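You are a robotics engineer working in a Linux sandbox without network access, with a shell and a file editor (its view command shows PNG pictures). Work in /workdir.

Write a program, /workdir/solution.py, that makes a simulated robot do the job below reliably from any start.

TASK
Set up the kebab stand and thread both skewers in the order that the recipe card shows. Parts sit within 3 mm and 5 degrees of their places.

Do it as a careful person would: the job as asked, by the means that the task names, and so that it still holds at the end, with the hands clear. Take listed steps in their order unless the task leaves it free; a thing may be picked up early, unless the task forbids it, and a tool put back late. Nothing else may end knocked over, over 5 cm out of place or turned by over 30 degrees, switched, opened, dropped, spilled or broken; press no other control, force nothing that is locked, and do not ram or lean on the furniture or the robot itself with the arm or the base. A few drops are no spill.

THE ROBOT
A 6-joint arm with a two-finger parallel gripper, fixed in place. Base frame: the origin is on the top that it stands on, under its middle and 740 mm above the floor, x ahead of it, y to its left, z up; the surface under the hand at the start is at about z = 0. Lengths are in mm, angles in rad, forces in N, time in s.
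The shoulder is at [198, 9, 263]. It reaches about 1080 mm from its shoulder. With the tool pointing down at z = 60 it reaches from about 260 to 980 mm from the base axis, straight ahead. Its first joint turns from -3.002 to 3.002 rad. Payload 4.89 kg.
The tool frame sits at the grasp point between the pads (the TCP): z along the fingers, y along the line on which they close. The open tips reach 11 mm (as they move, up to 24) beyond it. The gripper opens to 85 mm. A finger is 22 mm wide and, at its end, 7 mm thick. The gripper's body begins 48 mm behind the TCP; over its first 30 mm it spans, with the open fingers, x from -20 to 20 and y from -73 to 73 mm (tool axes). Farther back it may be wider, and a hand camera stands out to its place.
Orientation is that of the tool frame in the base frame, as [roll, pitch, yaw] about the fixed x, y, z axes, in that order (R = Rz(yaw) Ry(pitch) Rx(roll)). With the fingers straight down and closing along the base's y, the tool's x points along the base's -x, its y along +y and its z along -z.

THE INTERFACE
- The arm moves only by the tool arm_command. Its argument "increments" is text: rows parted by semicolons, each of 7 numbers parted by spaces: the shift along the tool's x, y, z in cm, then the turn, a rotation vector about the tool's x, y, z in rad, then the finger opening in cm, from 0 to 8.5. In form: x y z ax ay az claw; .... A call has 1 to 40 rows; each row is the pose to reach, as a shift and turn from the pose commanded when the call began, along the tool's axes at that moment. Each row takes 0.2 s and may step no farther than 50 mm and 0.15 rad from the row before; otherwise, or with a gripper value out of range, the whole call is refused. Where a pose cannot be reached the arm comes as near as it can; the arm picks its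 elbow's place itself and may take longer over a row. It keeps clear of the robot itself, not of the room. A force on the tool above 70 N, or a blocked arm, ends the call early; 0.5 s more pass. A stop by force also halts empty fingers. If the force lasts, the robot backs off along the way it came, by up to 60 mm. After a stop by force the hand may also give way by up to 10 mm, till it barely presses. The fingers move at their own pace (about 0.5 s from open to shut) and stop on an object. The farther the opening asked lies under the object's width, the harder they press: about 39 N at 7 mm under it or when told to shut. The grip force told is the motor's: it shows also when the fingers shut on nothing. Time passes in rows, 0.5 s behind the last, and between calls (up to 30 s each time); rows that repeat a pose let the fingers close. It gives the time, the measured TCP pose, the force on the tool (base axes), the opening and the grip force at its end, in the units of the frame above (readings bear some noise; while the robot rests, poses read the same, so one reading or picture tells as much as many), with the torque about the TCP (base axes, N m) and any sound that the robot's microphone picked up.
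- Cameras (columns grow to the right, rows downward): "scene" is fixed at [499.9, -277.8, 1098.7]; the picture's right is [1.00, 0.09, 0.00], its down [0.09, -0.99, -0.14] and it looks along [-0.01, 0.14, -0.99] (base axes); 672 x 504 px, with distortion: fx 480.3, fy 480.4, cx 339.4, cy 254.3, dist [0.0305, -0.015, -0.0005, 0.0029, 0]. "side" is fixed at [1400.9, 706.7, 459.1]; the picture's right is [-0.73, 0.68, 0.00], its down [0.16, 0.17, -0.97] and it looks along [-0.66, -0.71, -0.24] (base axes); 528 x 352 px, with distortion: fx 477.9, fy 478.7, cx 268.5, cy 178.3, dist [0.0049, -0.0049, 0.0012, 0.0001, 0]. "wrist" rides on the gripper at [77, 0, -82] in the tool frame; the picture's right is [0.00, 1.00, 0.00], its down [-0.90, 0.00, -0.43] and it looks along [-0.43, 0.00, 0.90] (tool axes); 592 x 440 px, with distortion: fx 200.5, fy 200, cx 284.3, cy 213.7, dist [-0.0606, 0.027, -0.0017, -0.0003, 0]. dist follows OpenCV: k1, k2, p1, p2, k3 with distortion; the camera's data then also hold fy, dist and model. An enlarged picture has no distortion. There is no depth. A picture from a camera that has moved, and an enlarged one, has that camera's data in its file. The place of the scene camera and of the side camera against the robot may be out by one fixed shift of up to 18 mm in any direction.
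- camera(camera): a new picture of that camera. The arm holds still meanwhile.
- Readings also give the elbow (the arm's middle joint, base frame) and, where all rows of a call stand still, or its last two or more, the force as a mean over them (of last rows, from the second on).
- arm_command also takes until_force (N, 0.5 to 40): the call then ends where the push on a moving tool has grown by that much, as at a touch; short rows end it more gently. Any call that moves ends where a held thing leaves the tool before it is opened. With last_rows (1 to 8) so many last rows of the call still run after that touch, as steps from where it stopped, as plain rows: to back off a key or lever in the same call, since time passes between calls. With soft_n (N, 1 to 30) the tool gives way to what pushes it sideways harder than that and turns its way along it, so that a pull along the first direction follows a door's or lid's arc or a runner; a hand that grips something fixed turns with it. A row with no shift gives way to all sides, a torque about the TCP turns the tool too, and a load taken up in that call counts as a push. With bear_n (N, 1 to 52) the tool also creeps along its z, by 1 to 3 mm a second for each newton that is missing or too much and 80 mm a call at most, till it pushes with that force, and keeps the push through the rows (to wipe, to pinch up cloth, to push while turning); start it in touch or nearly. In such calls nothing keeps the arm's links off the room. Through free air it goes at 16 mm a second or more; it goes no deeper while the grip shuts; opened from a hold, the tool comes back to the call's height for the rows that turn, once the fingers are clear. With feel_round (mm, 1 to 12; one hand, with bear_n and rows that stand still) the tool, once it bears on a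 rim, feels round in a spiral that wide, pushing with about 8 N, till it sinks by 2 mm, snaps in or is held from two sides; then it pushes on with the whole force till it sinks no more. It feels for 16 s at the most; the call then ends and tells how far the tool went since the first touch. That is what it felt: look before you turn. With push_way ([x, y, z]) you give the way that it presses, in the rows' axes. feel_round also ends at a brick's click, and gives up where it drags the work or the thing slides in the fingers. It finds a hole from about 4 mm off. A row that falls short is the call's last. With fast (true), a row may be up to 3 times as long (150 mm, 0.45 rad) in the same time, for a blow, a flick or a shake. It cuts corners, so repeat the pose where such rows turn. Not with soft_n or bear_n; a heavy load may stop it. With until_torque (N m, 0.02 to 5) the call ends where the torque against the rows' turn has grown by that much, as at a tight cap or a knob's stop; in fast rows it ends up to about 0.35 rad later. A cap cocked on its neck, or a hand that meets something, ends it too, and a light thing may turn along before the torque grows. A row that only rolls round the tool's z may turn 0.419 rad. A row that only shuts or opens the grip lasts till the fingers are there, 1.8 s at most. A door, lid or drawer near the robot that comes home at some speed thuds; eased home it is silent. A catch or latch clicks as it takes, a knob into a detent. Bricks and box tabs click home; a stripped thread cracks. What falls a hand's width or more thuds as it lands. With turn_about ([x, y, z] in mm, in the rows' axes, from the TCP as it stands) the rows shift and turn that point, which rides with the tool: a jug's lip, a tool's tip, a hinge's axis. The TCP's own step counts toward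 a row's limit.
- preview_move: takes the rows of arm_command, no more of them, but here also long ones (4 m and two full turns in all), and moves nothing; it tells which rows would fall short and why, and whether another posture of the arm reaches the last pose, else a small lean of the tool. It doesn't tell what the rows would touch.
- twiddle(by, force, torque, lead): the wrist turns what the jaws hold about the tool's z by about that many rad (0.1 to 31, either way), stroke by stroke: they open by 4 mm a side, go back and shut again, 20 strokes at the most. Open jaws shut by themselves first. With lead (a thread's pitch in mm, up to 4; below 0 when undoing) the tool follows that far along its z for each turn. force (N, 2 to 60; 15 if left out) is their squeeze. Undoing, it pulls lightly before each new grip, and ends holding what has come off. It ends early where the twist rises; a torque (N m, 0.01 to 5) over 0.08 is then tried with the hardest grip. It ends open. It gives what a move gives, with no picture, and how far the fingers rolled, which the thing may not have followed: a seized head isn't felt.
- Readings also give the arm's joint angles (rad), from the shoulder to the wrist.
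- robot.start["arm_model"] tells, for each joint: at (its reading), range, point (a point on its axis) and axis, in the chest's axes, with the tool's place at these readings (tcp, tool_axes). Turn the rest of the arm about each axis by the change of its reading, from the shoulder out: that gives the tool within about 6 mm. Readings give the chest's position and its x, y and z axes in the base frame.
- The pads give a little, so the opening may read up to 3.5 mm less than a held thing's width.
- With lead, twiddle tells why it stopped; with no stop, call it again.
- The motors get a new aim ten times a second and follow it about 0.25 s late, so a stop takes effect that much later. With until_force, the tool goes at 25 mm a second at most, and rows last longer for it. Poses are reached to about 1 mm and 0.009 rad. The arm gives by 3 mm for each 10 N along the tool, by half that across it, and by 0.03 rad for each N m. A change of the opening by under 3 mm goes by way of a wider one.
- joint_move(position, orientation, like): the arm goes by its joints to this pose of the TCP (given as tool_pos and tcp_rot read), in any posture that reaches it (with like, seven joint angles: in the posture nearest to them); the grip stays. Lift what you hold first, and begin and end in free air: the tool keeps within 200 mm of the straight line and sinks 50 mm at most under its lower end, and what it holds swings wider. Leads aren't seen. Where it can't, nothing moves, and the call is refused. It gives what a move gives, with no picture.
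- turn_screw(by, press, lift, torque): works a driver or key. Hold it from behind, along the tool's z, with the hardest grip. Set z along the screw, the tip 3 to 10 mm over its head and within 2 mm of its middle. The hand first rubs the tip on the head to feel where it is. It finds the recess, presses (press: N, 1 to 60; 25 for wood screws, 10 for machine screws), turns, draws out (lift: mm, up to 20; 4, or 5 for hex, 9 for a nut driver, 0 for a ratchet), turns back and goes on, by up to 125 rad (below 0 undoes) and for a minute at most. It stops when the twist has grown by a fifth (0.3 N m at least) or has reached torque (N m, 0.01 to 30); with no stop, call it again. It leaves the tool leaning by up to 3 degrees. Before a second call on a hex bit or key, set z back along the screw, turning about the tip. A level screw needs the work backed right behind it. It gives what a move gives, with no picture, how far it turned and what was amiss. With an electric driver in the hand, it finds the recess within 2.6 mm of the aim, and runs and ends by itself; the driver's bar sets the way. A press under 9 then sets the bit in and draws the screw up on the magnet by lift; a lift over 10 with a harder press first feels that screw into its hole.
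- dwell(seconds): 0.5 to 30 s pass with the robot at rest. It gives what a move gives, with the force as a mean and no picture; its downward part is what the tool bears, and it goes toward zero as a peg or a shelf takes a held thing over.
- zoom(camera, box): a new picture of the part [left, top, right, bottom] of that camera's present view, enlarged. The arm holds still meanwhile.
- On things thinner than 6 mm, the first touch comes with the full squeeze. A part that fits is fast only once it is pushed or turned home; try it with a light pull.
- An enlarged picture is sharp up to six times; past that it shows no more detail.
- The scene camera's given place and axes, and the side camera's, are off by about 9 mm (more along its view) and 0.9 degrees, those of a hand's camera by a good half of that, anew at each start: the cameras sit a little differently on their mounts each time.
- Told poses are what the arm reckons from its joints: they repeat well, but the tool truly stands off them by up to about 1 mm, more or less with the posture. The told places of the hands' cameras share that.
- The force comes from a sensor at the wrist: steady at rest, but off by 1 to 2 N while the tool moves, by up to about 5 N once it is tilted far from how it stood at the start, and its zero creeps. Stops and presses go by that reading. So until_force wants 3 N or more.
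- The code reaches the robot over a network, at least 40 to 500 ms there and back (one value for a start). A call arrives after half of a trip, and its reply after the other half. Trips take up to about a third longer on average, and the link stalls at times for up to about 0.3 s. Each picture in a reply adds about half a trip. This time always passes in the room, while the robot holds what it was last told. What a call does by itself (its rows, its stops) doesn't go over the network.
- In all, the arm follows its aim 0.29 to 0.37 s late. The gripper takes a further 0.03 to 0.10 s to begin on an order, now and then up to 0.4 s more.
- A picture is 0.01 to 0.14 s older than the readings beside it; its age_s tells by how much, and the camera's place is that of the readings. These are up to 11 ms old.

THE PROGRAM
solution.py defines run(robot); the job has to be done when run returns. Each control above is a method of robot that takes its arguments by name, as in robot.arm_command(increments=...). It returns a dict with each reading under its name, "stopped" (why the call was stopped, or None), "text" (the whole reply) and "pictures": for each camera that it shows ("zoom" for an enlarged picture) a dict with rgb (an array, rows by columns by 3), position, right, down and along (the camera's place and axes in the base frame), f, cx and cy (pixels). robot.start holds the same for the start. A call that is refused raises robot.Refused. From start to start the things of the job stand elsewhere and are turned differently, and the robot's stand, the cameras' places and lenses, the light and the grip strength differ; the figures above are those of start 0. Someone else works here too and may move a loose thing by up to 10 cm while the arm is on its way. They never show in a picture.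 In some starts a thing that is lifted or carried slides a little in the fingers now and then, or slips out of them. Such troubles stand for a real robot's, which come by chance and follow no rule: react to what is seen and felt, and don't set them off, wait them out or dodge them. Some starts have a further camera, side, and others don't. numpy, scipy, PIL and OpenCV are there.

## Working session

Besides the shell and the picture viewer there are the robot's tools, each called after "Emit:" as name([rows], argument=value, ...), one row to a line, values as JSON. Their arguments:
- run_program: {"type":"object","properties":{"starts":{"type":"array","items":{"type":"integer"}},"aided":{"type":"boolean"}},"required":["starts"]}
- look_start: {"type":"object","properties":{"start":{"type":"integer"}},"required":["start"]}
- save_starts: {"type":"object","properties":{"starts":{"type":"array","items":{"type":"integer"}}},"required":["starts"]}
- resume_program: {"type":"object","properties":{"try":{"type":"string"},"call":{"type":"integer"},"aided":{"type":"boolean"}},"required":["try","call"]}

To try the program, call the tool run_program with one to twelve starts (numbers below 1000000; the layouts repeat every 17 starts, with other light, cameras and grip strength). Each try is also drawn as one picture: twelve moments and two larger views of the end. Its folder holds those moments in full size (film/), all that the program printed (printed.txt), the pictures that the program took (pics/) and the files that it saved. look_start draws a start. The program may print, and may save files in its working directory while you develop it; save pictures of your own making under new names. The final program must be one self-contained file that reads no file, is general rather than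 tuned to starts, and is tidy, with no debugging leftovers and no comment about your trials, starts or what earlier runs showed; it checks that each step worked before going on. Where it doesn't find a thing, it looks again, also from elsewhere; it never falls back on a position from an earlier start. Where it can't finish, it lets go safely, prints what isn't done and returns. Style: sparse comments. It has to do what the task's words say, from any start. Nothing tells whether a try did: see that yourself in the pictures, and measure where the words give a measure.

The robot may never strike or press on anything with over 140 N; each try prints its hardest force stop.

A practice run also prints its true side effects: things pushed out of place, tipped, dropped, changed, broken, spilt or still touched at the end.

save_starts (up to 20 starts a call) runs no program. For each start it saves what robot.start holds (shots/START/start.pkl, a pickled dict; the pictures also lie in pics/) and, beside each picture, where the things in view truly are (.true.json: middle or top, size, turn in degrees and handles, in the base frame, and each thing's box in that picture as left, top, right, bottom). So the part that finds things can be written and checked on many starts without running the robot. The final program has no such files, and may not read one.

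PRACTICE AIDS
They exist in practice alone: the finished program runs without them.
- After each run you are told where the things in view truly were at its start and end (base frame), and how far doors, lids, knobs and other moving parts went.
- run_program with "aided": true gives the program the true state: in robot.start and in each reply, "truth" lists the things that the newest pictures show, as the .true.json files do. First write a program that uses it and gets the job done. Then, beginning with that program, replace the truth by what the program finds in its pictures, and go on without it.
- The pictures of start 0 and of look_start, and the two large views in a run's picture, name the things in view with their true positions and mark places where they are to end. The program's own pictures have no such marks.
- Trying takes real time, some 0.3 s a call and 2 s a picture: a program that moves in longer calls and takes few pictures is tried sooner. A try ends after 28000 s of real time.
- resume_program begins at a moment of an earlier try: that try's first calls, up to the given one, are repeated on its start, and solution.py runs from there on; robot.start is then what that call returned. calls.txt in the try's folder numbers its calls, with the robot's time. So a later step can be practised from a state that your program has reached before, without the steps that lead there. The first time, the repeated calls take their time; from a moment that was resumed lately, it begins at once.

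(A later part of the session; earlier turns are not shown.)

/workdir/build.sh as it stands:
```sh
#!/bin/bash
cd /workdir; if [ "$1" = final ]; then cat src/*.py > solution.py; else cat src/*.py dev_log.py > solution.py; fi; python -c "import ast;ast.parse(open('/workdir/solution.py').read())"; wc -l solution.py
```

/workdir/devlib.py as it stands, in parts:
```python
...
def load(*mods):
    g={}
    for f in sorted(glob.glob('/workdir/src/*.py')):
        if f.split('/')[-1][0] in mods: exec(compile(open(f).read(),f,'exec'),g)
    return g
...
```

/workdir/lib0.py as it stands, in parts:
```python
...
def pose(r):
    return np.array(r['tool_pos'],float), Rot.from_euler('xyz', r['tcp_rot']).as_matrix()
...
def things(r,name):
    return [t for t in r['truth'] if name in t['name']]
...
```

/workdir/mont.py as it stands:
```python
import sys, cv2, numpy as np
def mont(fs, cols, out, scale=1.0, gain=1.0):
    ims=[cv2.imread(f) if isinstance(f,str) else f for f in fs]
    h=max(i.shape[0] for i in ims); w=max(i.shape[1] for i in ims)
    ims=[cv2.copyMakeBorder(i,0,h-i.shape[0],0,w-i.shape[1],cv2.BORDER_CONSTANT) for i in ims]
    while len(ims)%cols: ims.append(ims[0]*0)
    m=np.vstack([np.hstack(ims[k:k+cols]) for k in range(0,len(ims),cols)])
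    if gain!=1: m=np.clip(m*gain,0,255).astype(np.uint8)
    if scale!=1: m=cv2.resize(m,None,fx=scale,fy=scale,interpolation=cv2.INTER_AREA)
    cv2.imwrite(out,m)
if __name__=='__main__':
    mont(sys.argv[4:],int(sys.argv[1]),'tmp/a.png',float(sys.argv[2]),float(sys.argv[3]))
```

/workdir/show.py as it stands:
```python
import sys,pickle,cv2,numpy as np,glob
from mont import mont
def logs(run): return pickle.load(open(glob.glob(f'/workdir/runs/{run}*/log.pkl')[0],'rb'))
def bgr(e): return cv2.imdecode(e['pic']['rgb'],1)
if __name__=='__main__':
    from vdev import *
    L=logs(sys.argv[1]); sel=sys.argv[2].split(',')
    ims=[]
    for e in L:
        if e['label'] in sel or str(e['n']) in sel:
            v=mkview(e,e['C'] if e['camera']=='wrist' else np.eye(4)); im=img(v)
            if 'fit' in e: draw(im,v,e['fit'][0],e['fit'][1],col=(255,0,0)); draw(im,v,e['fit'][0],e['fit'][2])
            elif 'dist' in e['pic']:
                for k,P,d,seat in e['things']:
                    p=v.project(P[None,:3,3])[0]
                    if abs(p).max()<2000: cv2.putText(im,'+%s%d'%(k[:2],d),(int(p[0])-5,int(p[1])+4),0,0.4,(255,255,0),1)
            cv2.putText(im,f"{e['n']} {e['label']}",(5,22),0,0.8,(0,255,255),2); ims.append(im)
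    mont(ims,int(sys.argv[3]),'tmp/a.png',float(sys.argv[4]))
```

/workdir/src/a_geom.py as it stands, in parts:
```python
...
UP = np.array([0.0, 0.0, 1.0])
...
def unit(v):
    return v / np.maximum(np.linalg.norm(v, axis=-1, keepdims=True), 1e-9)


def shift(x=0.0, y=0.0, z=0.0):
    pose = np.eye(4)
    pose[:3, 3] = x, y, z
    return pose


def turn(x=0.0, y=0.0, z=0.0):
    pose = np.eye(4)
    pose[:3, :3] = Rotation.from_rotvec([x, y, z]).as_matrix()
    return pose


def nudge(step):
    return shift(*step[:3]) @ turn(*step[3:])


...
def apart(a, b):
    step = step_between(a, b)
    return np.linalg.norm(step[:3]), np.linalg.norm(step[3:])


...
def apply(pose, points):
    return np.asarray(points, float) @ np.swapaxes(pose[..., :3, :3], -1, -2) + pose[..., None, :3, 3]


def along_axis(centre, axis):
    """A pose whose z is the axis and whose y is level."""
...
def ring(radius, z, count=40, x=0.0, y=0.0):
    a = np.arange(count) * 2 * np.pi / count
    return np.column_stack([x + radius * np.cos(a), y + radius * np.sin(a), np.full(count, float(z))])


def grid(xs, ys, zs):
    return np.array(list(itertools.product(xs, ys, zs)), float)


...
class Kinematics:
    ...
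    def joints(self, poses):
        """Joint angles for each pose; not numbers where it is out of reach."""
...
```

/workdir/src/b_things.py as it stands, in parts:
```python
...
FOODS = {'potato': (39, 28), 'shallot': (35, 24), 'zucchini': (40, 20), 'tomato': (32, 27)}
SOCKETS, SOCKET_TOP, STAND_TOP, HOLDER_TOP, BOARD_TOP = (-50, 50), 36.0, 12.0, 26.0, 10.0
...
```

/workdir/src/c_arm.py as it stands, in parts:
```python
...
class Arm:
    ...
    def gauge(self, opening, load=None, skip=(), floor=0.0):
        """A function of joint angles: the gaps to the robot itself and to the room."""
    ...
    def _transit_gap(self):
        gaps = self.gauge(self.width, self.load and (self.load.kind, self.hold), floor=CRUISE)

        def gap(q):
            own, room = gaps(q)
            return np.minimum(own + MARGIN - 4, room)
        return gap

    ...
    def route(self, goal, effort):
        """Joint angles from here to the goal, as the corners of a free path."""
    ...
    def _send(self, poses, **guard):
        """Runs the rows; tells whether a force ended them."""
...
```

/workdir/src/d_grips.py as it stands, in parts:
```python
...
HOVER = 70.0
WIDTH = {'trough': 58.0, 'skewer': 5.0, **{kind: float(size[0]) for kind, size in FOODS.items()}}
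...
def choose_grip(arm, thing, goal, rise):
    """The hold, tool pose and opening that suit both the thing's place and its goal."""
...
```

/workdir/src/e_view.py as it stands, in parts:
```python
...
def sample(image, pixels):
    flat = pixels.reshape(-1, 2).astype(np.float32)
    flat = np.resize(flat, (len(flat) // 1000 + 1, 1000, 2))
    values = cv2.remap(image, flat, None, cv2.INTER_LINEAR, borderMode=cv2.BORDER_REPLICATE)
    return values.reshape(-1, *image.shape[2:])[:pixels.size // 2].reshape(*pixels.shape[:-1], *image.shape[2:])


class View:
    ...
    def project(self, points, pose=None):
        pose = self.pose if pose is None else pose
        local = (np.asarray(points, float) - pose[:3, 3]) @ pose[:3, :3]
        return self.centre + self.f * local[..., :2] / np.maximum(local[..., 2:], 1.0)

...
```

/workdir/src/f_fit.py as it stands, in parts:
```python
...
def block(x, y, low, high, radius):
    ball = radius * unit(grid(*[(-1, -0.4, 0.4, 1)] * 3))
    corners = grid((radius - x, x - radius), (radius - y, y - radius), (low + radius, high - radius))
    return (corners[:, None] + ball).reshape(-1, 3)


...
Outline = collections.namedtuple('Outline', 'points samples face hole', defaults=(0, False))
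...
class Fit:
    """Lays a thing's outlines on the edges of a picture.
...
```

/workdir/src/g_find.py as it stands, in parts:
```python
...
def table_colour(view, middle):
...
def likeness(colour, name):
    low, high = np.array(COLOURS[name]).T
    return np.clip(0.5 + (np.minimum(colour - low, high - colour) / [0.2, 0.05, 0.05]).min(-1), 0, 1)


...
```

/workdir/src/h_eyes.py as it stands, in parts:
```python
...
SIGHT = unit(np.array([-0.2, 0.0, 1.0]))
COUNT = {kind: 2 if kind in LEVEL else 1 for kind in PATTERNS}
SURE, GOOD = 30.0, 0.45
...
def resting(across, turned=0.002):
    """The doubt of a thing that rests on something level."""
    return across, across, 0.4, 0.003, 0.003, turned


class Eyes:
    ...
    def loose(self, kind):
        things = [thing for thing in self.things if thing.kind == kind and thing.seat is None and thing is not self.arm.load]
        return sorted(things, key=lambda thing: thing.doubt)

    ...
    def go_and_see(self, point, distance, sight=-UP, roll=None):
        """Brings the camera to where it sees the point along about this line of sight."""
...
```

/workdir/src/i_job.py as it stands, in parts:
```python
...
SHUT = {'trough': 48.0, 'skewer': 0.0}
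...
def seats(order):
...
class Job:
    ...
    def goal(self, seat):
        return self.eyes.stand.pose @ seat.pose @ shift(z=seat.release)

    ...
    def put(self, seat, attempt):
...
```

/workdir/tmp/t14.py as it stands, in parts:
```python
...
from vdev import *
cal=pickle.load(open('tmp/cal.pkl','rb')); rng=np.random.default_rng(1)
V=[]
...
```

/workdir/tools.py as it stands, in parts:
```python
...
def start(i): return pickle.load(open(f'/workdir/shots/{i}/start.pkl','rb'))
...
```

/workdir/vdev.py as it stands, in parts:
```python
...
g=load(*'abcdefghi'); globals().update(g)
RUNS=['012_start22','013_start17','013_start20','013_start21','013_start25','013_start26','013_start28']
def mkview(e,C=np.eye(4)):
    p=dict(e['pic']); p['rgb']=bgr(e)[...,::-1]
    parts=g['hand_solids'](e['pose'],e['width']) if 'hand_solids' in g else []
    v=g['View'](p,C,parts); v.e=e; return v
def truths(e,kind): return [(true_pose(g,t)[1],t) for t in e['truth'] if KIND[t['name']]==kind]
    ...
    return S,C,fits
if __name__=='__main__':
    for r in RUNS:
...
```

View /workdir/tmp/a.png

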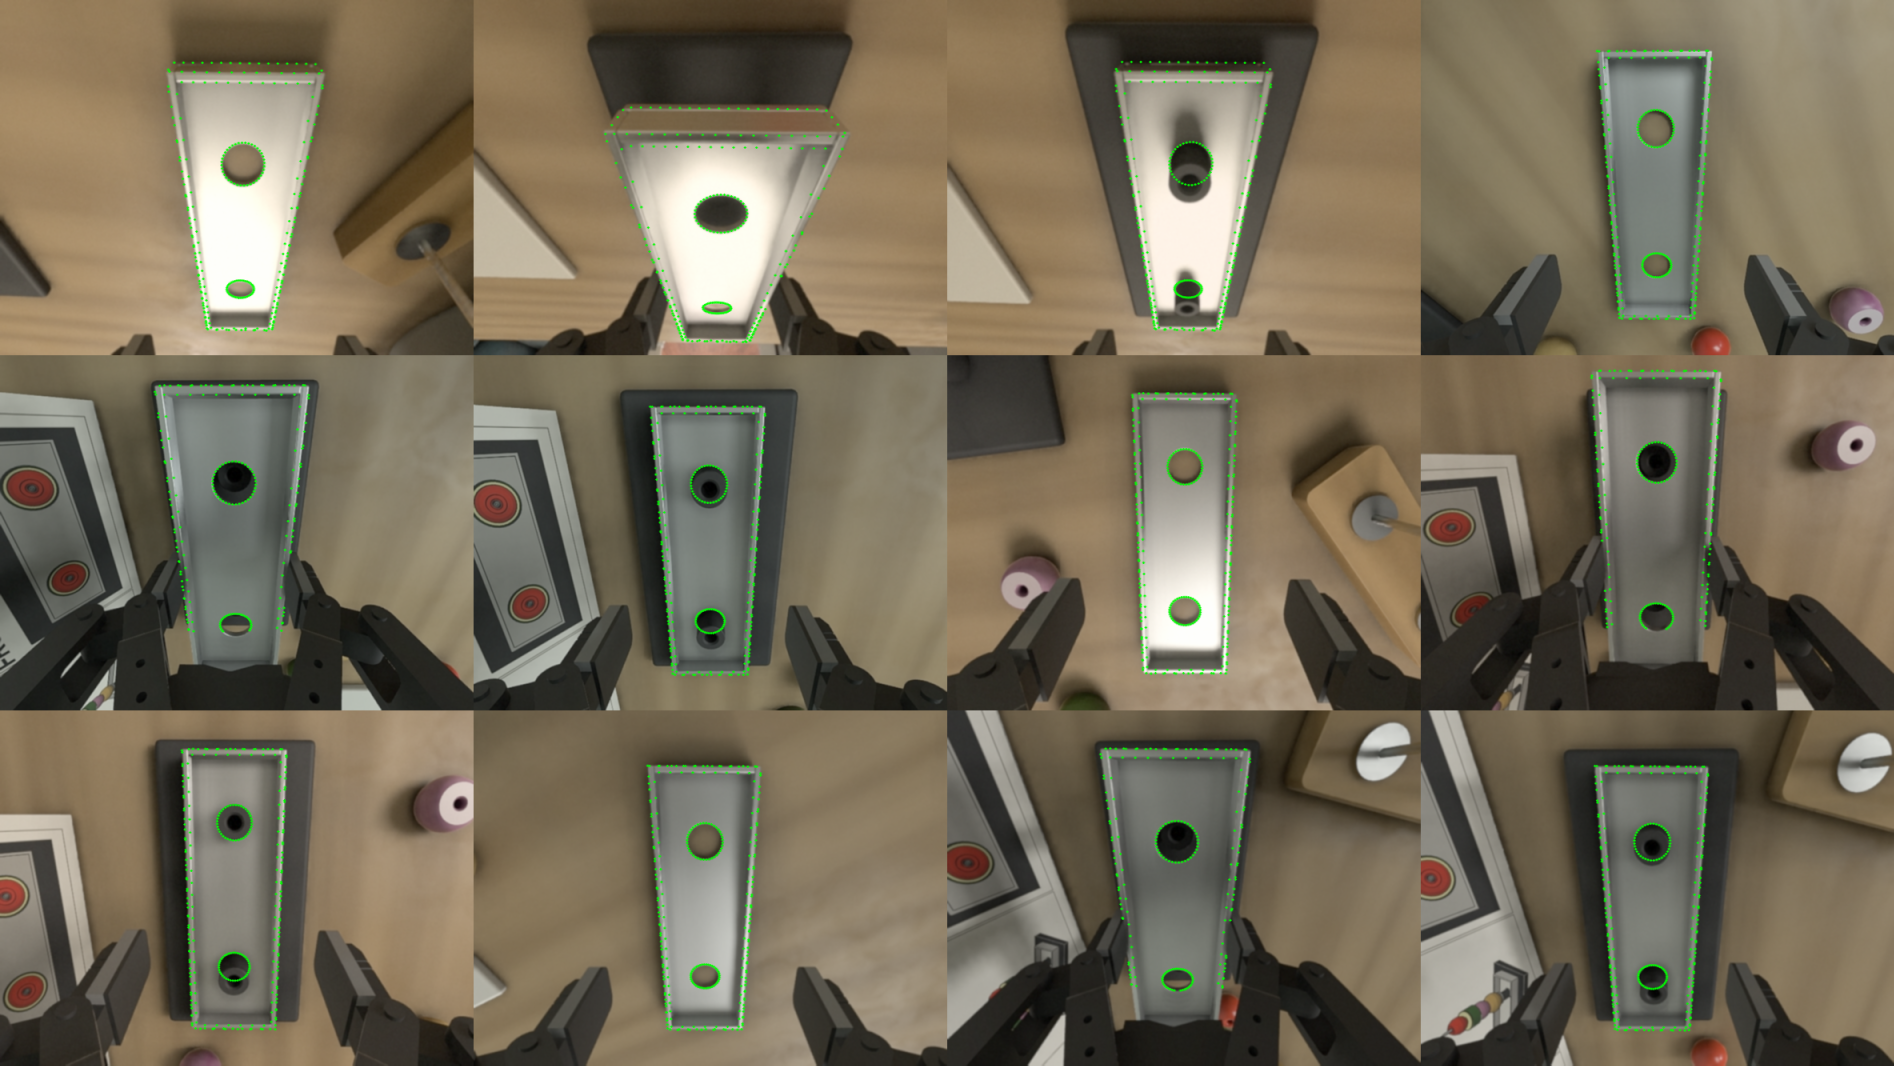

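```bash
cd /workdir && cat > ed.py <<'EOF'
def sub(f,a,b):
    f='/workdir/src/'+[n for n in __import__('os').listdir('/workdir/src') if n.startswith(f)][0]
    s=open(f).read(); assert s.count(a)==1,(f,s.count(a),a); open(f,'w').write(s.replace(a,b))
EOF
python - <<'EOF'
from ed import sub
sub('f',"""[Outline(block(90, 29, 0, 17, 0.5), 130)] + [Outline(ring(11, 1, x=x), 30) for x in SOCKETS],""",
"""[Outline(block(90, 29, 0, 17, 0.5), 80)] + [Outline(ring(11, 3.5, x=x), 40) for x in SOCKETS]
              + [Outline(grid((wall - 90, 90 - wall), (wall - 29, 29 - wall), (17,)), 60) for wall in (0, 3)],""")
sub('f','''def hollow(''','''def fit_about(view, kind, pose, doubt, others, pivot):
    """The best of several fits that begin a little apart."""
    moves = [pivot @ nudge(step) @ np.linalg.inv(pivot) for step in np.vstack([np.diag(doubt), -np.diag(doubt)])
             if np.abs(step * [1, 1, 1, 60, 60, 60]).max() > 1]
    fits = [Fit(view, kind, move @ pose, doubt, others, move @ pivot) for move in [np.eye(4), *moves]]
    return max(fits, key=lambda fit: fit.score + 0.03 * (fit is fits[0]))


def hollow(''')
sub('h',"fit = Fit(view, thing.kind, thing.pose, resting(across, across / 100), others)","fit = fit_about(view, thing.kind, thing.pose, resting(across, across / 100), others, thing.pose)")
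sub('h',"""            fits = [Fit(view, thing.kind, thing.pose, np.array([1.5, 0.3, 1.5, 0.004, 0.02, 0.004]) * times, (), pivot)
                    for times in (1, 4)]
""","""            fits = [fit_about(view, thing.kind, thing.pose, (1.5 * k, 0.5, 1.5 * k, 0.004, 0.02 * k, 0.005), (), pivot)
                    for k in (1, 5)]
""")
sub('h',"""                    thing.doubt += SURE
                    if thing.doubt > 2 * SURE:
                        self.things.remove(thing)
""","""                    thing.doubt += SURE
            room = COUNT[kind] - sum(thing.kind == kind for thing in taken)
            for rank, thing in enumerate(self.loose(kind)):
                if thing is not keep and (rank >= room + (camera == 'scene' or keep is not None and keep.kind == kind)
                                          or thing.doubt > 2.5 * SURE):
                    self.things.remove(thing)
""")
sub('h',"def go_and_see(self, point, distance, sight=-UP, roll=None):","def go_and_see(self, point, distance, sight=-UP, roll=None):")
sub('h',"lines = turns[:, :3, :3] @ SIGHT","lines = turns[:, :3, :3] @ (ASIDE if arm.load and arm.load.kind == 'trough' else AHEAD)")
sub('h',"SIGHT = unit(np.array([-0.2, 0.0, 1.0]))","AHEAD, ASIDE = unit(np.array([(-0.2, 0, 1), (0, 0.8, 1)]))")
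sub('i',"        arm.hold[1, 3] -= (arm.hold @ np.linalg.inv(hold))[1, 3]\n","        arm.hold[1, 3] = 0\n")
sub('i',"hold, pose, opening = choose_grip","pose, opening = choose_grip")
sub('d','"""The hold, tool pose and opening that suit','"""The tool pose and opening that suit')
sub('d',"(hold, pose, opening))","(pose, opening))")
sub('d',"(x, 0, 2.5 + 11 *","(x, 0, 4 + 11 *")
sub('i',"""            arm.grip(SHUT[thing.kind])
""","""            arm.grip(WIDTH[thing.kind] + 2)
            arm.grip(WIDTH[thing.kind] - 10)
""")
sub('i',"SHUT = {'trough': 48.0, 'skewer': 0.0}\n","")
sub('i',"""        if arm.pose[2, 3] - end[2, 3] > max(5,""","""        if thing.kind not in FOODS and arm.pose[2, 3] - end[2, 3] > 5:
            arm.feel_round(4)
        if arm.pose[2, 3] - end[2, 3] > max(5,""")
sub('i',"def put(self, seat, attempt)","def put(self, seat)")
sub('i',"self.put(seat, attempt)","self.put(seat)")
sub('c','''    def grip(self''','''    def feel_round(self, mm):
        """Presses down in a small spiral until the held thing finds its way in."""
        self._send([self.pose] * 4, bear_n=8, feel_round=mm, push_way=list(-self.pose[2, :3]))

    def grip(self''')
sub('g','''class Search:''','''def has_colour(view, table, kind, pose):
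    """The share of a piece's middle that shows its colour."""
    across = along_axis(pose[:3, 3], view.pose[:3, 3] - pose[:3, 3])
    points = apply(across, np.vstack([ring(r, 0, 16) for r in (6, 9, 12)]))
    return likeness(sample(view.colour, view.project(points)) - table, kind).mean()


class Search:''')
EOF
cat > tmp/t15.py <<'EOF'
import sys; sys.path.insert(0,'/workdir')
from vdev import *
cal=pickle.load(open('tmp/cal.pkl','rb')); E={}
for r in RUNS:
    L=logs(r); S,C=cal[r]; wood=table_colour(mkview(L[0],C),np.mean([t['centre'] for t in L[0]['truth']],0)*[1,1,0])
    for e in L:
        if e['label'] in('hover','seated') and e['target'][0] in FOODS:
            k,P0=e['target']; P,t=min(truths(e,k),key=lambda a:np.linalg.norm(a[0][:3,3]-P0[:3,3])); v=mkview(e,C)
            E.setdefault((k,e['label']),[]).append([has_colour(v,wood,kk,P) for kk in FOODS])
for k,a in sorted(E.items()): a=np.array(a); print(k,'own',np.sort(a[:,list(FOODS).index(k[0])])[:4],'max',a.max(0))
EOF
python tmp/t15.py
```

```text
('potato', 'hover') own [0.96 0.96 0.96 0.97] max [1.   0.   0.   0.04]
('potato', 'seated') own [0.85 0.96 0.98 0.98] max [1. 0. 0. 0.]
('shallot', 'hover') own [0.8  0.89 0.9  0.91] max [0. 1. 0. 0.]
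('shallot', 'seated') own [0.91 0.95 0.96 0.96] max [0.   0.99 0.   0.  ]
('tomato', 'hover') own [0.94 0.94 0.95 0.95] max [0.   0.06 0.   1.  ]
('tomato', 'seated') own [0.92 0.94 0.96 0.96] max [0.   0.06 0.   1.  ]
('zucchini', 'hover') own [0.68 0.69 0.96 0.98] max [0.   0.29 1.   0.  ]
('zucchini', 'seated') own [0.98 1.   1.   1.  ] max [0. 0. 1. 0.]
```

```bash
cd /workdir && python - <<'EOF'
from ed import sub
sub('h',"""            for rank, thing in enumerate(self.loose(kind)):
                if thing is not keep and (rank >= room + (camera == 'scene' or keep is not None and keep.kind == kind)
                                          or thing.doubt > 2.5 * SURE):
                    self.things.remove(thing)
""","""            for rank, thing in enumerate([thing for thing in self.loose(kind) if thing is not keep or keep not in unseen]):
                if thing is not keep and (rank >= room or thing.doubt > 2.5 * SURE):
                    self.things.remove(thing)
""")
sub('h',"""        if fit.score > GOOD:
            thing.pose, thing.doubt = fit.pose @ turn(np.pi * (fit.pose[2, 2] < 0)), 2.0
        return fit.score > GOOD
""","""        if not self.proves(fit, thing.kind):
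            return False
        thing.pose, thing.doubt = fit.pose @ turn(np.pi * (fit.pose[2, 2] < 0)), 2.0
        return True
""")
sub('h',"""    def inspect(self, thing, across):""","""    def proves(self, fit, kind):
        return fit.score > GOOD and (kind not in FOODS or has_colour(fit.view, self.tables['wrist'], kind, fit.pose) > 0.4)

    def inspect(self, thing, across):""")
sub('h',"if fit.score > GOOD and far < 3.5 and","if self.proves(fit, thing.kind) and far < 4 and")
sub('h',"thing.pose, (1.5, 1.5, 1.5, 0.02, 0.02, 0.01), others)","thing.pose, (1.5, 1.5, 1, 0.02, 0.02, 0.01), others)")
EOF
./build.sh; cat > sumrun.sh <<'EOF'
#!/bin/bash
# print only notable lines of runs
for d in /workdir/runs/$1*; do echo "== $(basename $d)"; grep -v -E '^ #[0-9]+ \S+ \S+ ok 0\.[6-9]|changed by as much|^\[' $d/printed.txt | cut -c1-190 | head -${2:-25}; done
EOF
chmod +x sumrun.sh
```

```text
1392 solution.py
```

Emit:
run_program(starts=[17,21,28], aided=true)

```text
start 17: the program ran to its end; ended at 498 s after 296 calls; force stops 0; side effects: none; picture: runs/016_start17/film.png
truly, at the start (base frame, mm): iron kebab stand middle [378.0, -369.0, 18.0], turned -180.0 degrees; drip trough middle [419.0, -119.0, 9.0], turned 148.0 degrees; steel skewer middle [211.0, -201.0, 77.0], turned 162.0 degrees; baby potato middle [491.0, -268.0, 14.0], turned -2.0 degrees; shallot chunk middle [829.0, -252.0, 12.0], turned 125.0 degrees; zucchini round middle [772.0, -512.0, 10.0], turned 134.0 degrees; cherry tomato middle [549.0, -146.0, 14.0], turned -85.0 degrees; steel skewer middle [186.0, -277.0, 77.0], turned 162.0 degrees; baby potato middle [713.0, -134.0, 17.0], turned -60.0 degrees; shallot chunk middle [573.0, -32.0, 12.0], turned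 -95.0 degrees; zucchini round middle [556.0, -292.0, 10.0], turned 19.0 degrees; cherry tomato middle [831.0, -178.0, 14.0], turned -179.0 degrees; skewer holder middle [199.0, -239.0, 13.0], turned 162.0 degrees; kebab recipe card middle [500.0, -552.0, 133.0], turned -179.0 degrees; white prep board middle [670.0, -290.0, 5.0], turned 180.0 degrees
truly, at the end (base frame, mm): iron kebab stand middle [378.0, -369.0, 18.0], turned -180.0 degrees; drip trough middle [379.0, -369.0, 21.0], turned -180.0 degrees; steel skewer middle [429.0, -368.0, 87.0], turned 52.0 degrees; baby potato middle [327.0, -369.0, 53.0], turned -22.0 degrees; shallot chunk middle [429.0, -368.0, 79.0], turned 103.0 degrees; zucchini round middle [429.0, -369.0, 101.0], turned 66.0 degrees; cherry tomato middle [501.0, -242.0, 14.0], turned -7.0 degrees; steel skewer middle [328.0, -369.0, 87.0], turned -168.0 degrees; baby potato middle [428.0, -368.0, 53.0], turned -107.0 degrees; shallot chunk middle [328.0, -370.0, 79.0], turned -147.0 degrees; zucchini round middle [328.0, -369.0, 101.0], turned -8.0 degrees; cherry tomato middle [803.0, -199.0, 14.0], turned 148.0 degrees; white prep board middle [670.0, -290.0, 5.0], turned 180.0 degrees; kebab recipe card middle [500.0, -552.0, 133.0], turned -179.0 degrees; skewer holder middle [199.0, -239.0, 13.0], turned 162.0 degrees
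[-0.9 -0.8 -1.2] tilt 1 grip 30.8 10.1N
 #225 inspect_stand stand ok 0.94/90 moved [ 0.2 -0.  -0. ] lean 0 err [-0.3 -0.9 -0.2] tilt 0 
tomato: no room to set it in this grip
   #228 stop: stopped in row 9: the force on the tool changed by as much as was aske 30.8 9.0 [-0.3, 0.5, 0.0]
 #233 inspect tomato ok 0.78/84 moved [-1.  -0.4  0.3] lean 0 err [ 0.4 -1.3  0.2] tilt 0 
 #236 inspect tomato ok 0.78/84 moved [-0.  -0.2  0.5] lean 0 err [ 0.4 -1.1 -0.2] tilt 0 
 #240 inspect_load tomato ok 0.81/76 moved [0.7 1.  1.5] lean 2 err [-0.5 -0.9 -1.3] tilt 3 grip 30.8 10.2N
 #241 inspect_stand stand ok 0.94/89 moved [-0.3  0.1 -0. ] lean 0 err [-0.  -1.1 -0.2] tilt 0 
tomato: no room to set it in this grip
   #244 stop: stopped in row 9: the force on the tool changed by as much as was aske 30.8 9.3 [-0.4, 0.4, -0.2]
 #249 inspect tomato ok 0.78/84 moved [-0.2 -1.6  0.3] lean 0 err [-0.3 -0.9  0.2] tilt 0 
 #252 inspect tomato ok 0.76/84 moved [-0.1  0.1  0.4] lean 0 err [-0.2 -1.1 -0.2] tilt 0 
 #256 inspect_load tomato ok 0.88/75 moved [-0.1  1.1  0.8] lean 1 err [-0.6 -1.1 -1.3] tilt 1 grip 30.4 9.6N
 #257 inspect_stand stand ok 0.95/115 moved [ 0.   0.1 -0. ] lean 0 err [-0.  -1.1 -0.1] tilt 0 
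tomato: no room to set it in this grip
   #260 stop: stopped in row 9: the force on the tool changed by as much as was aske 30.0 15.0 [-0.4, 0.1, -0.3]
 #265 inspect tomato ok 0.79/84 moved [-0.3 -1.3  0.3] lean 0 err [ 0.5 -0.7  0.2] tilt 0 
 #268 inspect tomato ok 0.78/84 moved [0.2 0.1 0.3] lean 0 err [ 0.3 -0.7 -0.1] tilt 0 
 #272 inspect_load tomato ok 0.87/75 moved [0.1 1.3 1. ] lean 2 err [-0.3 -1.7 -1.7] tilt 2 grip 30.4 5.1N
 #273 inspect_stand stand ok 0.95/113 moved [-0.2  0.5 -0. ] lean 0 err [ 0.1 -1.6 -0.1] tilt 0 
tomato: no room to set it in this grip
   #276 stop: stopped in row 9: the force on the tool changed by as much as was aske 30.0 3.9 [-0.8, 0.3, -0.6]
 #281 inspect tomato ok 0.76/84 moved [-0.1 -1.   0.3] lean 0 err [ 0.6 -0.5  0.2] tilt 0 
 #284 inspect tomato ok 0.78/84 moved [0.  0.4 0.2] lean 0 err [ 0.6 -0.9 -0. ] tilt 0 
 #289 inspect_load tomato ok 0.85/72 moved [-0.6  1.2  1. ] lean 2 err [-0.1 -1.5 -1.6] tilt 3 grip 29.5 6.2N
 #290 inspect_stand stand ok 0.96/89 moved [ 0.  -0.2 -0.1] lean 0 err [ 0.1 -1.4 -0.1] tilt 0 
tomato: no room to set it in this grip
   #293 stop: stopped in row 9: the force on the tool changed by as much as was aske 29.2 4.9 [-0.6, 0.4, -0.3]
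gave up on the tomato
Not done: tomato, tomato
real 575 calls 296

start 21: the program ran to its end; ended at 533 s after 307 calls; force stops 0; side effects: none; picture: runs/016_start21/film.png
truly, at the start (base frame, mm): iron kebab stand middle [341.0, -365.0, 18.0], turned -3.0 degrees; drip trough middle [496.0, -147.0, 9.0], turned 62.0 degrees; steel skewer middle [278.0, -175.0, 77.0], turned 164.0 degrees; baby potato middle [827.0, -441.0, 24.0], turned -53.0 degrees; shallot chunk middle [757.0, -15.0, 12.0], turned -30.0 degrees; zucchini round middle [541.0, -336.0, 10.0], turned 0.0 degrees; cherry tomato middle [721.0, -210.0, 24.0], turned 7.0 degrees; steel skewer middle [256.0, -251.0, 77.0], turned 164.0 degrees; baby potato middle [615.0, -258.0, 14.0], turned -6.0 degrees; shallot chunk middle [622.0, -340.0, 12.0], turned -136.0 degrees; zucchini round middle [844.0, -271.0, 16.0], turned 42.0 degrees; cherry tomato middle [481.0, -323.0, 14.0], turned -108.0 degrees; white prep board middle [744.0, -305.0, 5.0], turned 179.0 degrees; kebab recipe card middle [407.0, -552.0, 133.0], turned -177.0 degrees; skewer holder middle [267.0, -213.0, 13.0], turned 164.0 degrees
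truly, at the end (base frame, mm): iron kebab stand middle [341.0, -365.0, 18.0], turned -3.0 degrees; drip trough middle [341.0, -365.0, 21.0], turned -3.0 degrees; steel skewer middle [391.0, -367.0, 87.0], turned -129.0 degrees; baby potato middle [390.0, -367.0, 53.0], turned -75.0 degrees; shallot chunk middle [392.0, -367.0, 79.0], turned -78.0 degrees; zucchini round middle [292.0, -363.0, 101.0], turned -29.0 degrees; cherry tomato middle [721.0, -210.0, 24.0], turned 7.0 degrees; steel skewer middle [291.0, -363.0, 87.0], turned 163.0 degrees; baby potato middle [291.0, -362.0, 53.0], turned -49.0 degrees; shallot chunk middle [291.0, -363.0, 79.0], turned -174.0 degrees; zucchini round middle [391.0, -367.0, 101.0], turned -124.0 degrees; cherry tomato middle [573.0, -285.0, 14.0], turned -103.0 degrees; white prep board middle [744.0, -305.0, 5.0], turned 180.0 degrees; kebab recipe card middle [407.0, -552.0, 133.0], turned -177.0 degrees; skewer holder middle [267.0, -213.0, 13.0], turned 164.0 degrees
ean 1 err [ 0.5  1.8 -2. ] tilt 3 grip 31.2 5.4N
 #234 inspect_stand stand ok 0.90/92 moved [-0.1 -0.1 -0. ] lean 1 err [1.3 0.8 0.6] tilt 0 
tomato: no room to set it in this grip
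   #237 stop: stopped in row 9: the force on the tool changed by as much as was aske 30.8 5.8 [-0.8, -0.1, 1.5]
 #242 inspect tomato ok 0.70/84 moved [-2.1 -0.7  0.6] lean 0 err [ 1.4  0.2 -0.1] tilt 0 
 #245 inspect tomato ok 0.78/84 moved [ 0.6 -0.3  0.4] lean 0 err [ 0.8  0.5 -0.4] tilt 0 
 #249 inspect_load tomato ok 0.83/75 moved [-0.3 -1.8  0.7] lean 1 err [ 0.3  1.6 -1.4] tilt 2 grip 30.8 5.5N
 #250 inspect_stand stand ok 0.90/92 moved [-0.2  0.1 -0. ] lean 1 err [1.5 0.7 0.6] tilt 0 
tomato: no room to set it in this grip
   #253 stop: stopped in row 9: the force on the tool changed by as much as was aske 30.4 5.4 [-0.3, 0.1, 0.6]
 #258 inspect tomato ok 0.70/84 moved [-1.9  0.   0.5] lean 0 err [ 1.1  1.2 -0. ] tilt 0 
 #261 inspect tomato ok 0.79/84 moved [ 0.5 -0.4  0.3] lean 0 err [ 0.5  1.6 -0.4] tilt 0 
 #265 inspect_load tomato ok 0.82/74 moved [-0.1 -1.9  1.1] lean 1 err [-0.3  1.3 -2. ] tilt 2 grip 30.8 4.2N
 #266 inspect_stand stand ok 0.90/92 moved [ 0.2 -0.  -0.1] lean 1 err [1.3 0.7 0.7] tilt 0 
tomato: no room to set it in this grip
   #269 stop: stopped in row 9: the force on the tool changed by as much as was aske 30.4 3.3 [-0.5, 0.4, 0.6]
 #274 inspect tomato ok 0.70/84 moved [-2.  -0.5  0.6] lean 0 err [ 1.3  0.9 -0.1] tilt 0 
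 #277 inspect tomato ok 0.75/84 moved [ 0.5 -0.4  0.4] lean 0 err [ 0.8  1.3 -0.5] tilt 0 
 #282 inspect_load tomato ok 0.80/72 moved [ 0.  -1.9  1.8] lean 1 err [ 0.1  1.3 -1.9] tilt 2 grip 29.6 8.0N
 #283 inspect_stand stand ok 0.90/92 moved [0.1 0.1 0. ] lean 1 err [1.2 0.6 0.7] tilt 0 
tomato: no room to set it in this grip
   #286 stop: stopped in row 9: the force on the tool changed by as much as was aske 29.2 6.1 [-0.8, -0.2, 1.1]
 #291 inspect tomato ok 0.71/84 moved [-2.  -0.9  0.5] lean 0 err [ 0.3  1.4 -0. ] tilt 0 
 #294 inspect tomato ok 0.80/84 moved [ 0.4 -0.2  0.3] lean 0 err [-0.1  1.6 -0.4] tilt 0 
 #300 inspect_load tomato ok 0.80/71 moved [-0.1 -1.9  1.3] lean 2 err [ 0.2  1.6 -1.8] tilt 1 grip 28.9 10.0N
 #301 inspect_stand stand ok 0.90/92 moved [-0.1 -0.2  0. ] lean 1 err [1.3 0.8 0.7] tilt 0 
tomato: no room to set it in this grip
   #304 stop: stopped in row 10: the force on the tool changed by as much as was ask 28.9 10.2 [-0.1, -0.2, 1.8]
gave up on the tomato
Not done: tomato, tomato
real 613 calls 307

start 28: the program ran to its end; ended at 108 s after 39 calls; force stops 0; side effects: none; picture: runs/016_start28/film.png
truly, at the start (base frame, mm): iron kebab stand middle [198.0, -496.0, 18.0], turned 71.0 degrees; drip trough middle [91.0, -392.0, 9.0], turned -140.0 degrees; steel skewer middle [-11.0, -290.0, 77.0], turned 98.0 degrees; baby potato middle [389.0, -846.0, 14.0], turned -139.0 degrees; shallot chunk middle [296.0, -701.0, 22.0], turned -85.0 degrees; zucchini round middle [267.0, -875.0, 18.0], turned 113.0 degrees; cherry tomato middle [304.0, -563.0, 15.0], turned -71.0 degrees; steel skewer middle [-90.0, -300.0, 77.0], turned 98.0 degrees; baby potato middle [42.0, -579.0, 14.0], turned -40.0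 degrees; shallot chunk middle [478.0, -489.0, 12.0], turned -87.0 degrees; zucchini round middle [193.0, -754.0, 20.0], turned 15.0 degrees; cherry tomato middle [98.0, -678.0, 14.0], turned 121.0 degrees
truly, at the end (base frame, mm): iron kebab stand middle [198.0, -496.0, 18.0], turned 71.0 degrees; drip trough middle [199.0, -496.0, 21.0], turned -109.0 degrees; steel skewer middle [-11.0, -290.0, 77.0], turned 98.0 degrees; baby potato middle [389.0, -846.0, 14.0], turned -139.0 degrees; shallot chunk middle [296.0, -701.0, 22.0], turned -85.0 degrees; zucchini round middle [267.0, -875.0, 18.0], turned 113.0 degrees; cherry tomato middle [304.0, -563.0, 15.0], turned -71.0 degrees; steel skewer middle [-90.0, -300.0, 77.0], turned 98.0 degrees; baby potato middle [42.0, -579.0, 14.0], turned -40.0 degrees; shallot chunk middle [478.0, -489.0, 12.0], turned -87.0 degrees; zucchini round middle [193.0, -754.0, 20.0], turned 15.0 degrees; cherry tomato middle [98.0, -678.0, 14.0], turned 121.0 degrees; white prep board middle [293.0, -716.0, 5.0], turned 136.0 degrees; kebab recipe card middle [-54.0, -755.0, 133.0], turned 135.0 degrees; skewer holder middle [-50.0, -295.0, 13.0], turned 98.0 degrees
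#16 things: bo/16 ca/17 st/1 ho/28 tr/7 sk/16 sk/18 po/4 po/22 sh/13 sh/13 zu/20 zu/16 to/4 to/5 C [ 2.5 -3.7 13.5  0.1 -0.   0.2]
['potato', 'shallot', 'zucchini', 'tomato']
 #21 inspect trough ok 0.90/280 moved [ 0.1  0.4 -0.2] lean 0 err [ 0.5 -0.8  0.8] tilt 0 
 #26 inspect trough ok 0.88/236 moved [-1.1  1.1 -0. ] lean 0 err [ 0.6 -0.7  0.8] tilt 0 
 #32 inspect_load trough ok 0.82/226 moved [-2.1 -1.5  0.3] lean 0 err [ 1.1 -0.6  0.3] tilt 0 grip 58.0 38.7N
 #33 inspect_stand stand ok 0.94/73 moved [ 0.2 -0.  -0.4] lean 0 err [ 0.6 -0.7  0.8] tilt 0 
   #35 stop: stopped in row 7: the force on the tool changed by as much as was aske 58.0 38.9 [0.7, -0.5, 0.1]
 #38 sits trough ok 0.85/280 moved [ 0.6 -0.   0.8] lean 0 err [ 1.  -0.7  0.5] tilt 0 
skewer: no free path
skewer: no free path
skewer: no free path
skewer: no free path
skewer: no free path
skewer: no free path
skewer: no free path
skewer: no free path
gave up on the skewer
Not done: skewer, skewer, potato, potato, shallot, shallot, zucchini, zucchini, tomato, tomato
real 235 calls 39
```

```bash
cd /workdir && ./sumrun.sh 016_start17 12; ./sumrun.sh 016_start21 14; grep -h inspect_load runs/016_start{17,21}/printed.txt | cut -c1-150 | awk 'NR<=12 || (NR>=19 && NR<=30)'; grep -h sits runs/016_start{17,21}/printed.txt | cut -c1-120
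```

```text
== 016_start17
#15 things: bo/14 ho/27 tr/8 sk/17 sk/7 po/15 po/7 sh/14 sh/16 zu/7 zu/19 to/18 to/12 st/1 ca/16 C [ 2.4  5.9 -7.3  0.3  0.  -0.1]
   #180 stop: stopped in row 9: the held thing left the tool; the commanded pose is  29.2 0.1 [-0.2, 0.7, 0.2]
   #180 heard: thud
tomato: it slipped from the fingers
tomato: no room to set it in this grip
tomato: no room to set it in this grip
tomato: no room to set it in this grip
tomato: no room to set it in this grip
tomato: no room to set it in this grip
tomato: no room to set it in this grip
tomato: no room to set it in this grip
gave up on the tomato
== 016_start21
#20 things: bo/14 ca/18 st/1 ho/5 sk/4 sk/5 po/17 po/13 sh/13 sh/16 zu/16 zu/8 to/14 to/3 tr/12 C [  2.2   2.6 -10.2   0.1   0.4  -0.3]
 #50 inspect_load skewer ok 0.53/96 moved [-7.6  1.4 -3.1] lean 10 err [ 8.8 -1.7  3.9] tilt 0 grip 4.8 40.5N
tomato: no room to set it in this grip
tomato: no room to set it in this grip
tomato: no room to set it in this grip
tomato: no room to set it in this grip
tomato: no room to set it in this grip
tomato: no room to set it in this grip
tomato: no room to set it in this grip
tomato: no room to set it in this grip
gave up on the tomato
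Not done: tomato, tomato
real 613 calls 307
 #28 inspect_load trough ok 0.81/202 moved [-1.7  1.2  0.2] lean 0 err [-0.5 -1.3 -0.3] tilt 0 grip 58.0 36.6N
 #45 inspect_load skewer ok 0.73/70 moved [-8.8  4.2  0.6] lean 1 err [-1.1 -0.5 -0.8] tilt 0 grip 4.8 37.6N
 #65 inspect_load skewer ok 0.71/59 moved [7.8 3.8 0.8] lean 4 err [-3.5 -2.  -0.6] tilt 0 grip 4.8 37.9N
 #84 inspect_load potato ok 0.70/66 moved [-0.8  1.2 -3. ] lean 0 err [ 0.6 -1.5  0.4] tilt 0 grip 35.2 9.1N
 #101 inspect_load potato ok 0.74/72 moved [-1.2  0.3 -0.9] lean 1 err [ 0.2 -1.2  0.3] tilt 2 grip 36.8 6.1N
 #117 inspect_load shallot ok 0.85/124 moved [-1.1  0.5  0. ] lean 1 err [ 0.6 -1.1 -0.2] tilt 1 grip 34.0 9.2N
 #133 inspect_load shallot ok 0.83/124 moved [-1.2  0.4  0.4] lean 1 err [ 0.8 -0.9 -0.6] tilt 0 grip 34.0 9.7N
 #149 inspect_load zucchini ok 0.83/117 moved [-0.3  1.2 -0.3] lean 1 err [-0.2 -0.8 -0.7] tilt 0 grip 38.9 9.1N
 #165 inspect_load zucchini ok 0.87/117 moved [-1.3  1.7 -0.2] lean 0 err [ 0.6 -1.1 -0.3] tilt 0 grip 38.9 10.2N
 #192 inspect_load tomato ok 0.87/76 moved [1.1 0.7 1.4] lean 1 err [-1.  -1.1 -1.4] tilt 1 grip 31.2 9.5N
 #208 inspect_load tomato ok 0.86/77 moved [0.6 0.8 1.5] lean 2 err [-0.1 -0.9 -1.6] tilt 2 grip 31.2 10.2N
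 #224 inspect_load tomato ok 0.87/76 moved [0.8 0.9 1.3] lean 1 err [-0.9 -0.8 -1.2] tilt 1 grip 30.8 10.1N
 #70 inspect_load skewer ok 0.61/78 moved [-4.3 -7.6 -2.1] lean 7 err [3.6 5.6 2.8] tilt 0 grip 4.8 40.2N
 #86 inspect_load potato ok 0.74/75 moved [ 0.1  0.6 -0.6] lean 1 err [0.6 0.1 0.3] tilt 2 grip 38.0 6.1N
 #102 inspect_load potato ok 0.78/75 moved [-1.5  0.1 -0.6] lean 3 err [ 1.2 -0.2  0.3] tilt 2 grip 38.0 9.0N
 #119 inspect_load shallot ok 0.88/121 moved [-1.4 -0.8  0. ] lean 1 err [1.  0.6 0.2] tilt 0 grip 33.1 4.6N
 #135 inspect_load shallot ok 0.87/122 moved [-1.5 -0.8 -0.6] lean 1 err [ 1.   0.6 -0.3] tilt 1 grip 33.5 5.4N
 #152 inspect_load zucchini ok 0.84/113 moved [-1.7 -0.3 -0.6] lean 1 err [ 2.   1.7 -0. ] tilt 0 grip 37.6 6.5N
 #169 inspect_load zucchini ok 0.91/104 moved [-3.  -0.7 -0.1] lean 1 err [-0.1  1.6 -0.3] tilt 1 grip 36.8 1.6N
 #185 inspect_load tomato ok 0.84/75 moved [-0.3 -1.6  0.6] lean 1 err [-0.1  1.5 -0.8] tilt 1 grip 31.2 7.5N
 #201 inspect_load tomato ok 0.83/76 moved [ 0.1 -1.4  0.6] lean 1 err [ 0.5  1.  -1.3] tilt 1 grip 30.8 10.3N
 #217 inspect_load tomato ok 0.81/74 moved [-0.2 -1.7  1.4] lean 1 err [ 0.4  2.  -1.3] tilt 2 grip 30.8 9.1N
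 #233 inspect_load tomato ok 0.83/76 moved [-0.  -1.8  1.2] lean 1 err [ 0.5  1.8 -2. ] tilt 3 grip 31.2 5.4N
 #249 inspect_load tomato ok 0.83/75 moved [-0.3 -1.8  0.7] lean 1 err [ 0.3  1.6 -1.4] tilt 2 grip 30.8 5.5N
 #34 sits trough ok 0.83/280 moved [ 0.5 -0.6  1.2] lean 0 err [-0.1 -0.4 -0.4] tilt 0 
 #51 sits skewer ok 0.74/95 moved [-0.1 -0.2  0.1] lean 1 err [-0.9 -0.3  0.5] tilt 0 
 #71 sits skewer ok 0.73/96 moved [ 0.1  0.  -0.1] lean 0 err [ 0.5 -0.7  0.7] tilt 0 
 #90 sits potato ok 0.81/84 moved [-0.7  0.   0.4] lean 0 err [-0.4 -0.8 -0.4] tilt 0 
 #107 sits potato ok 0.79/84 moved [-0.1  0.9  0.5] lean 0 err [ 0.6 -1.4 -0.5] tilt 0 
 #123 sits shallot ok 0.86/132 moved [-0.6 -0.7  0.9] lean 0 err [-0.4 -1.5 -1. ] tilt 0 
 #139 sits shallot ok 0.86/132 moved [1.3 0.3 0.7] lean 0 err [-0.4 -1.  -1. ] tilt 0 
 #155 sits zucchini ok 0.85/132 moved [-0.3 -0.3  0.4] lean 0 err [ 0.4 -0.8 -0.6] tilt 0 
 #171 sits zucchini ok 0.84/132 moved [ 1.2 -0.1  0.5] lean 1 err [-0.3 -0.9 -0.9] tilt 0 
 #39 sits trough ok 0.79/280 moved [-0.7 -0.1  2. ] lean 0 err [ 1.8  0.  -0.7] tilt 0 
 #56 sits skewer ok 0.66/94 moved [ 0.1 -0.6  0.1] lean 0 err [1.1 0.  1.1] tilt 0 
 #76 sits skewer ok 0.68/96 moved [-0.6  0.4 -0.1] lean 0 err [1.4 0.5 0.7] tilt 0 
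 #92 sits potato ok 0.77/84 moved [-0.3  1.3  0.5] lean 1 err [ 1.4  0.  -0.6] tilt 0 
 #109 sits potato ok 0.73/84 moved [-0.5  0.3  0.6] lean 1 err [ 0.7  0.6 -0.5] tilt 0 
 #125 sits shallot ok 0.87/132 moved [-0.5 -0.6  1. ] lean 0 err [ 1.4  0.9 -0.9] tilt 0 
 #141 sits shallot ok 0.86/132 moved [0.6 0.3 1.5] lean 0 err [ 1.8  1.  -1.1] tilt 0 
 #158 sits zucchini ok 0.82/132 moved [ 0.4 -0.1  0.4] lean 0 err [ 1.6  0.7 -0.3] tilt 0 
 #175 sits zucchini ok 0.82/132 moved [0.4 0.7 0.7] lean 0 err [ 0.7  0.7 -0.4] tilt 0 
```

```bash
cd /workdir && cat >> vdev.py <<'EOF'
EOF
python - <<'EOF'
s=open('/workdir/vdev.py').read()
s=s.replace("if __name__=='__main__':","""class Stub:
    class Refused(Exception): pass
def state(run,n=None):
    from tools import start
    import glob
    L=logs(run); e=L[-1] if n is None else [e for e in L if e['n']<=n][-1]
    i=int(glob.glob(f'/workdir/runs/{run}*')[0].split('start')[1]); rob=Stub()
    try: rob.start=start(i)
    except Exception: rob.start=start(i%17)
    job=g['Job'](rob); arm=job.arm; arm.pose,arm.q,arm.width=e['pose'],e['q'],e['width']; arm.opening=arm.width
    for k,P,d,seat in e['things']:
        t=g['Thing'](k,P,d); t.seat=seat; arm.things.append(t)
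    job.eyes.correction=e['C']; job.eyes.tables=e['tables']
    if e['load']:
        arm.hold=e['hold']; arm.load=min([t for t in arm.things if t.kind==e['load']],key=lambda t:np.linalg.norm(t.place-(arm.pose@arm.hold)[:3,3]))
    return job,e
if __name__=='__main__':""")
open('/workdir/vdev.py','w').write(s)
EOF
cat > tmp/t16.py <<'EOF'
import sys; sys.path.insert(0,'/workdir')
from vdev import *
job,e=state('016_start28'); arm=job.arm
for t in arm.things: print(t.kind,t.place,round(t.doubt))
seat=seats(FOODS)[1]
for t in job.eyes.loose('skewer'):
    pose,op=choose_grip(arm,t,job.goal(seat),seat.rise); H=shift(z=HOVER)@pose
    q=arm.kin.joints(H); print(t.place,pose[:3,3],pose[:3,2],pose[:3,0],q,arm.gauge(op)(q),arm._transit_gap()(q),'from',arm.q)
    t0=time.time()
    try: print(len(arm.route(H,4000)),time.time()-t0)
    except Trouble as x: print(x,time.time()-t0)
EOF
python tmp/t16.py
```

```text
board [ 295.34 -714.67    0.74] 17
card [  11.15 -687.17   -0.4 ] 4
stand [ 197.37 -495.27   -0.8 ] 1
holder [ -51.34 -293.97    1.43] 17
trough [ 197.37 -495.28   11.2 ] 2
skewer [ -90. -300.   26.] 10
skewer [ -13.5 -292.5   26. ] 13
potato [  42.46 -578.46   14.  ] 5
potato [ 393.33 -858.67   14.  ] 23
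shallot [ 292.4  -699.93   22.  ] 14
shallot [ 478. -488.   12.] 14
zucchini [ 272.  -894.5   10. ] 20
zucchini [ 188.12 -756.8    20.  ] 16
tomato [  98.86 -676.     13.5 ] 5
tomato [ 302.5 -563.    13.5] 6
[ -90. -300.   26.] [ -95.59 -297.97  129.35] [ 0.7  -0.25 -0.67] [-0.63  0.23 -0.74] [[-2.85  0.02  2.27  1.57  1.11 -2.68]] (array([4.51]), array([30.9])) [20.51] from [-1.47  0.41  2.35  3.14  1.74 -2.74]
no free path 12.225827932357788
[ -13.5 -292.5   26. ] [ -10.48 -296.1   112.47] [-0.38  0.45 -0.81] [ 0.52 -0.62 -0.59] [[-1.86  0.02  2.32  1.96  2.08  2.26]] (array([15.88]), array([15.73])) [31.88] from [-1.47  0.41  2.35  3.14  1.74 -2.74]
4 0.010954618453979492
```

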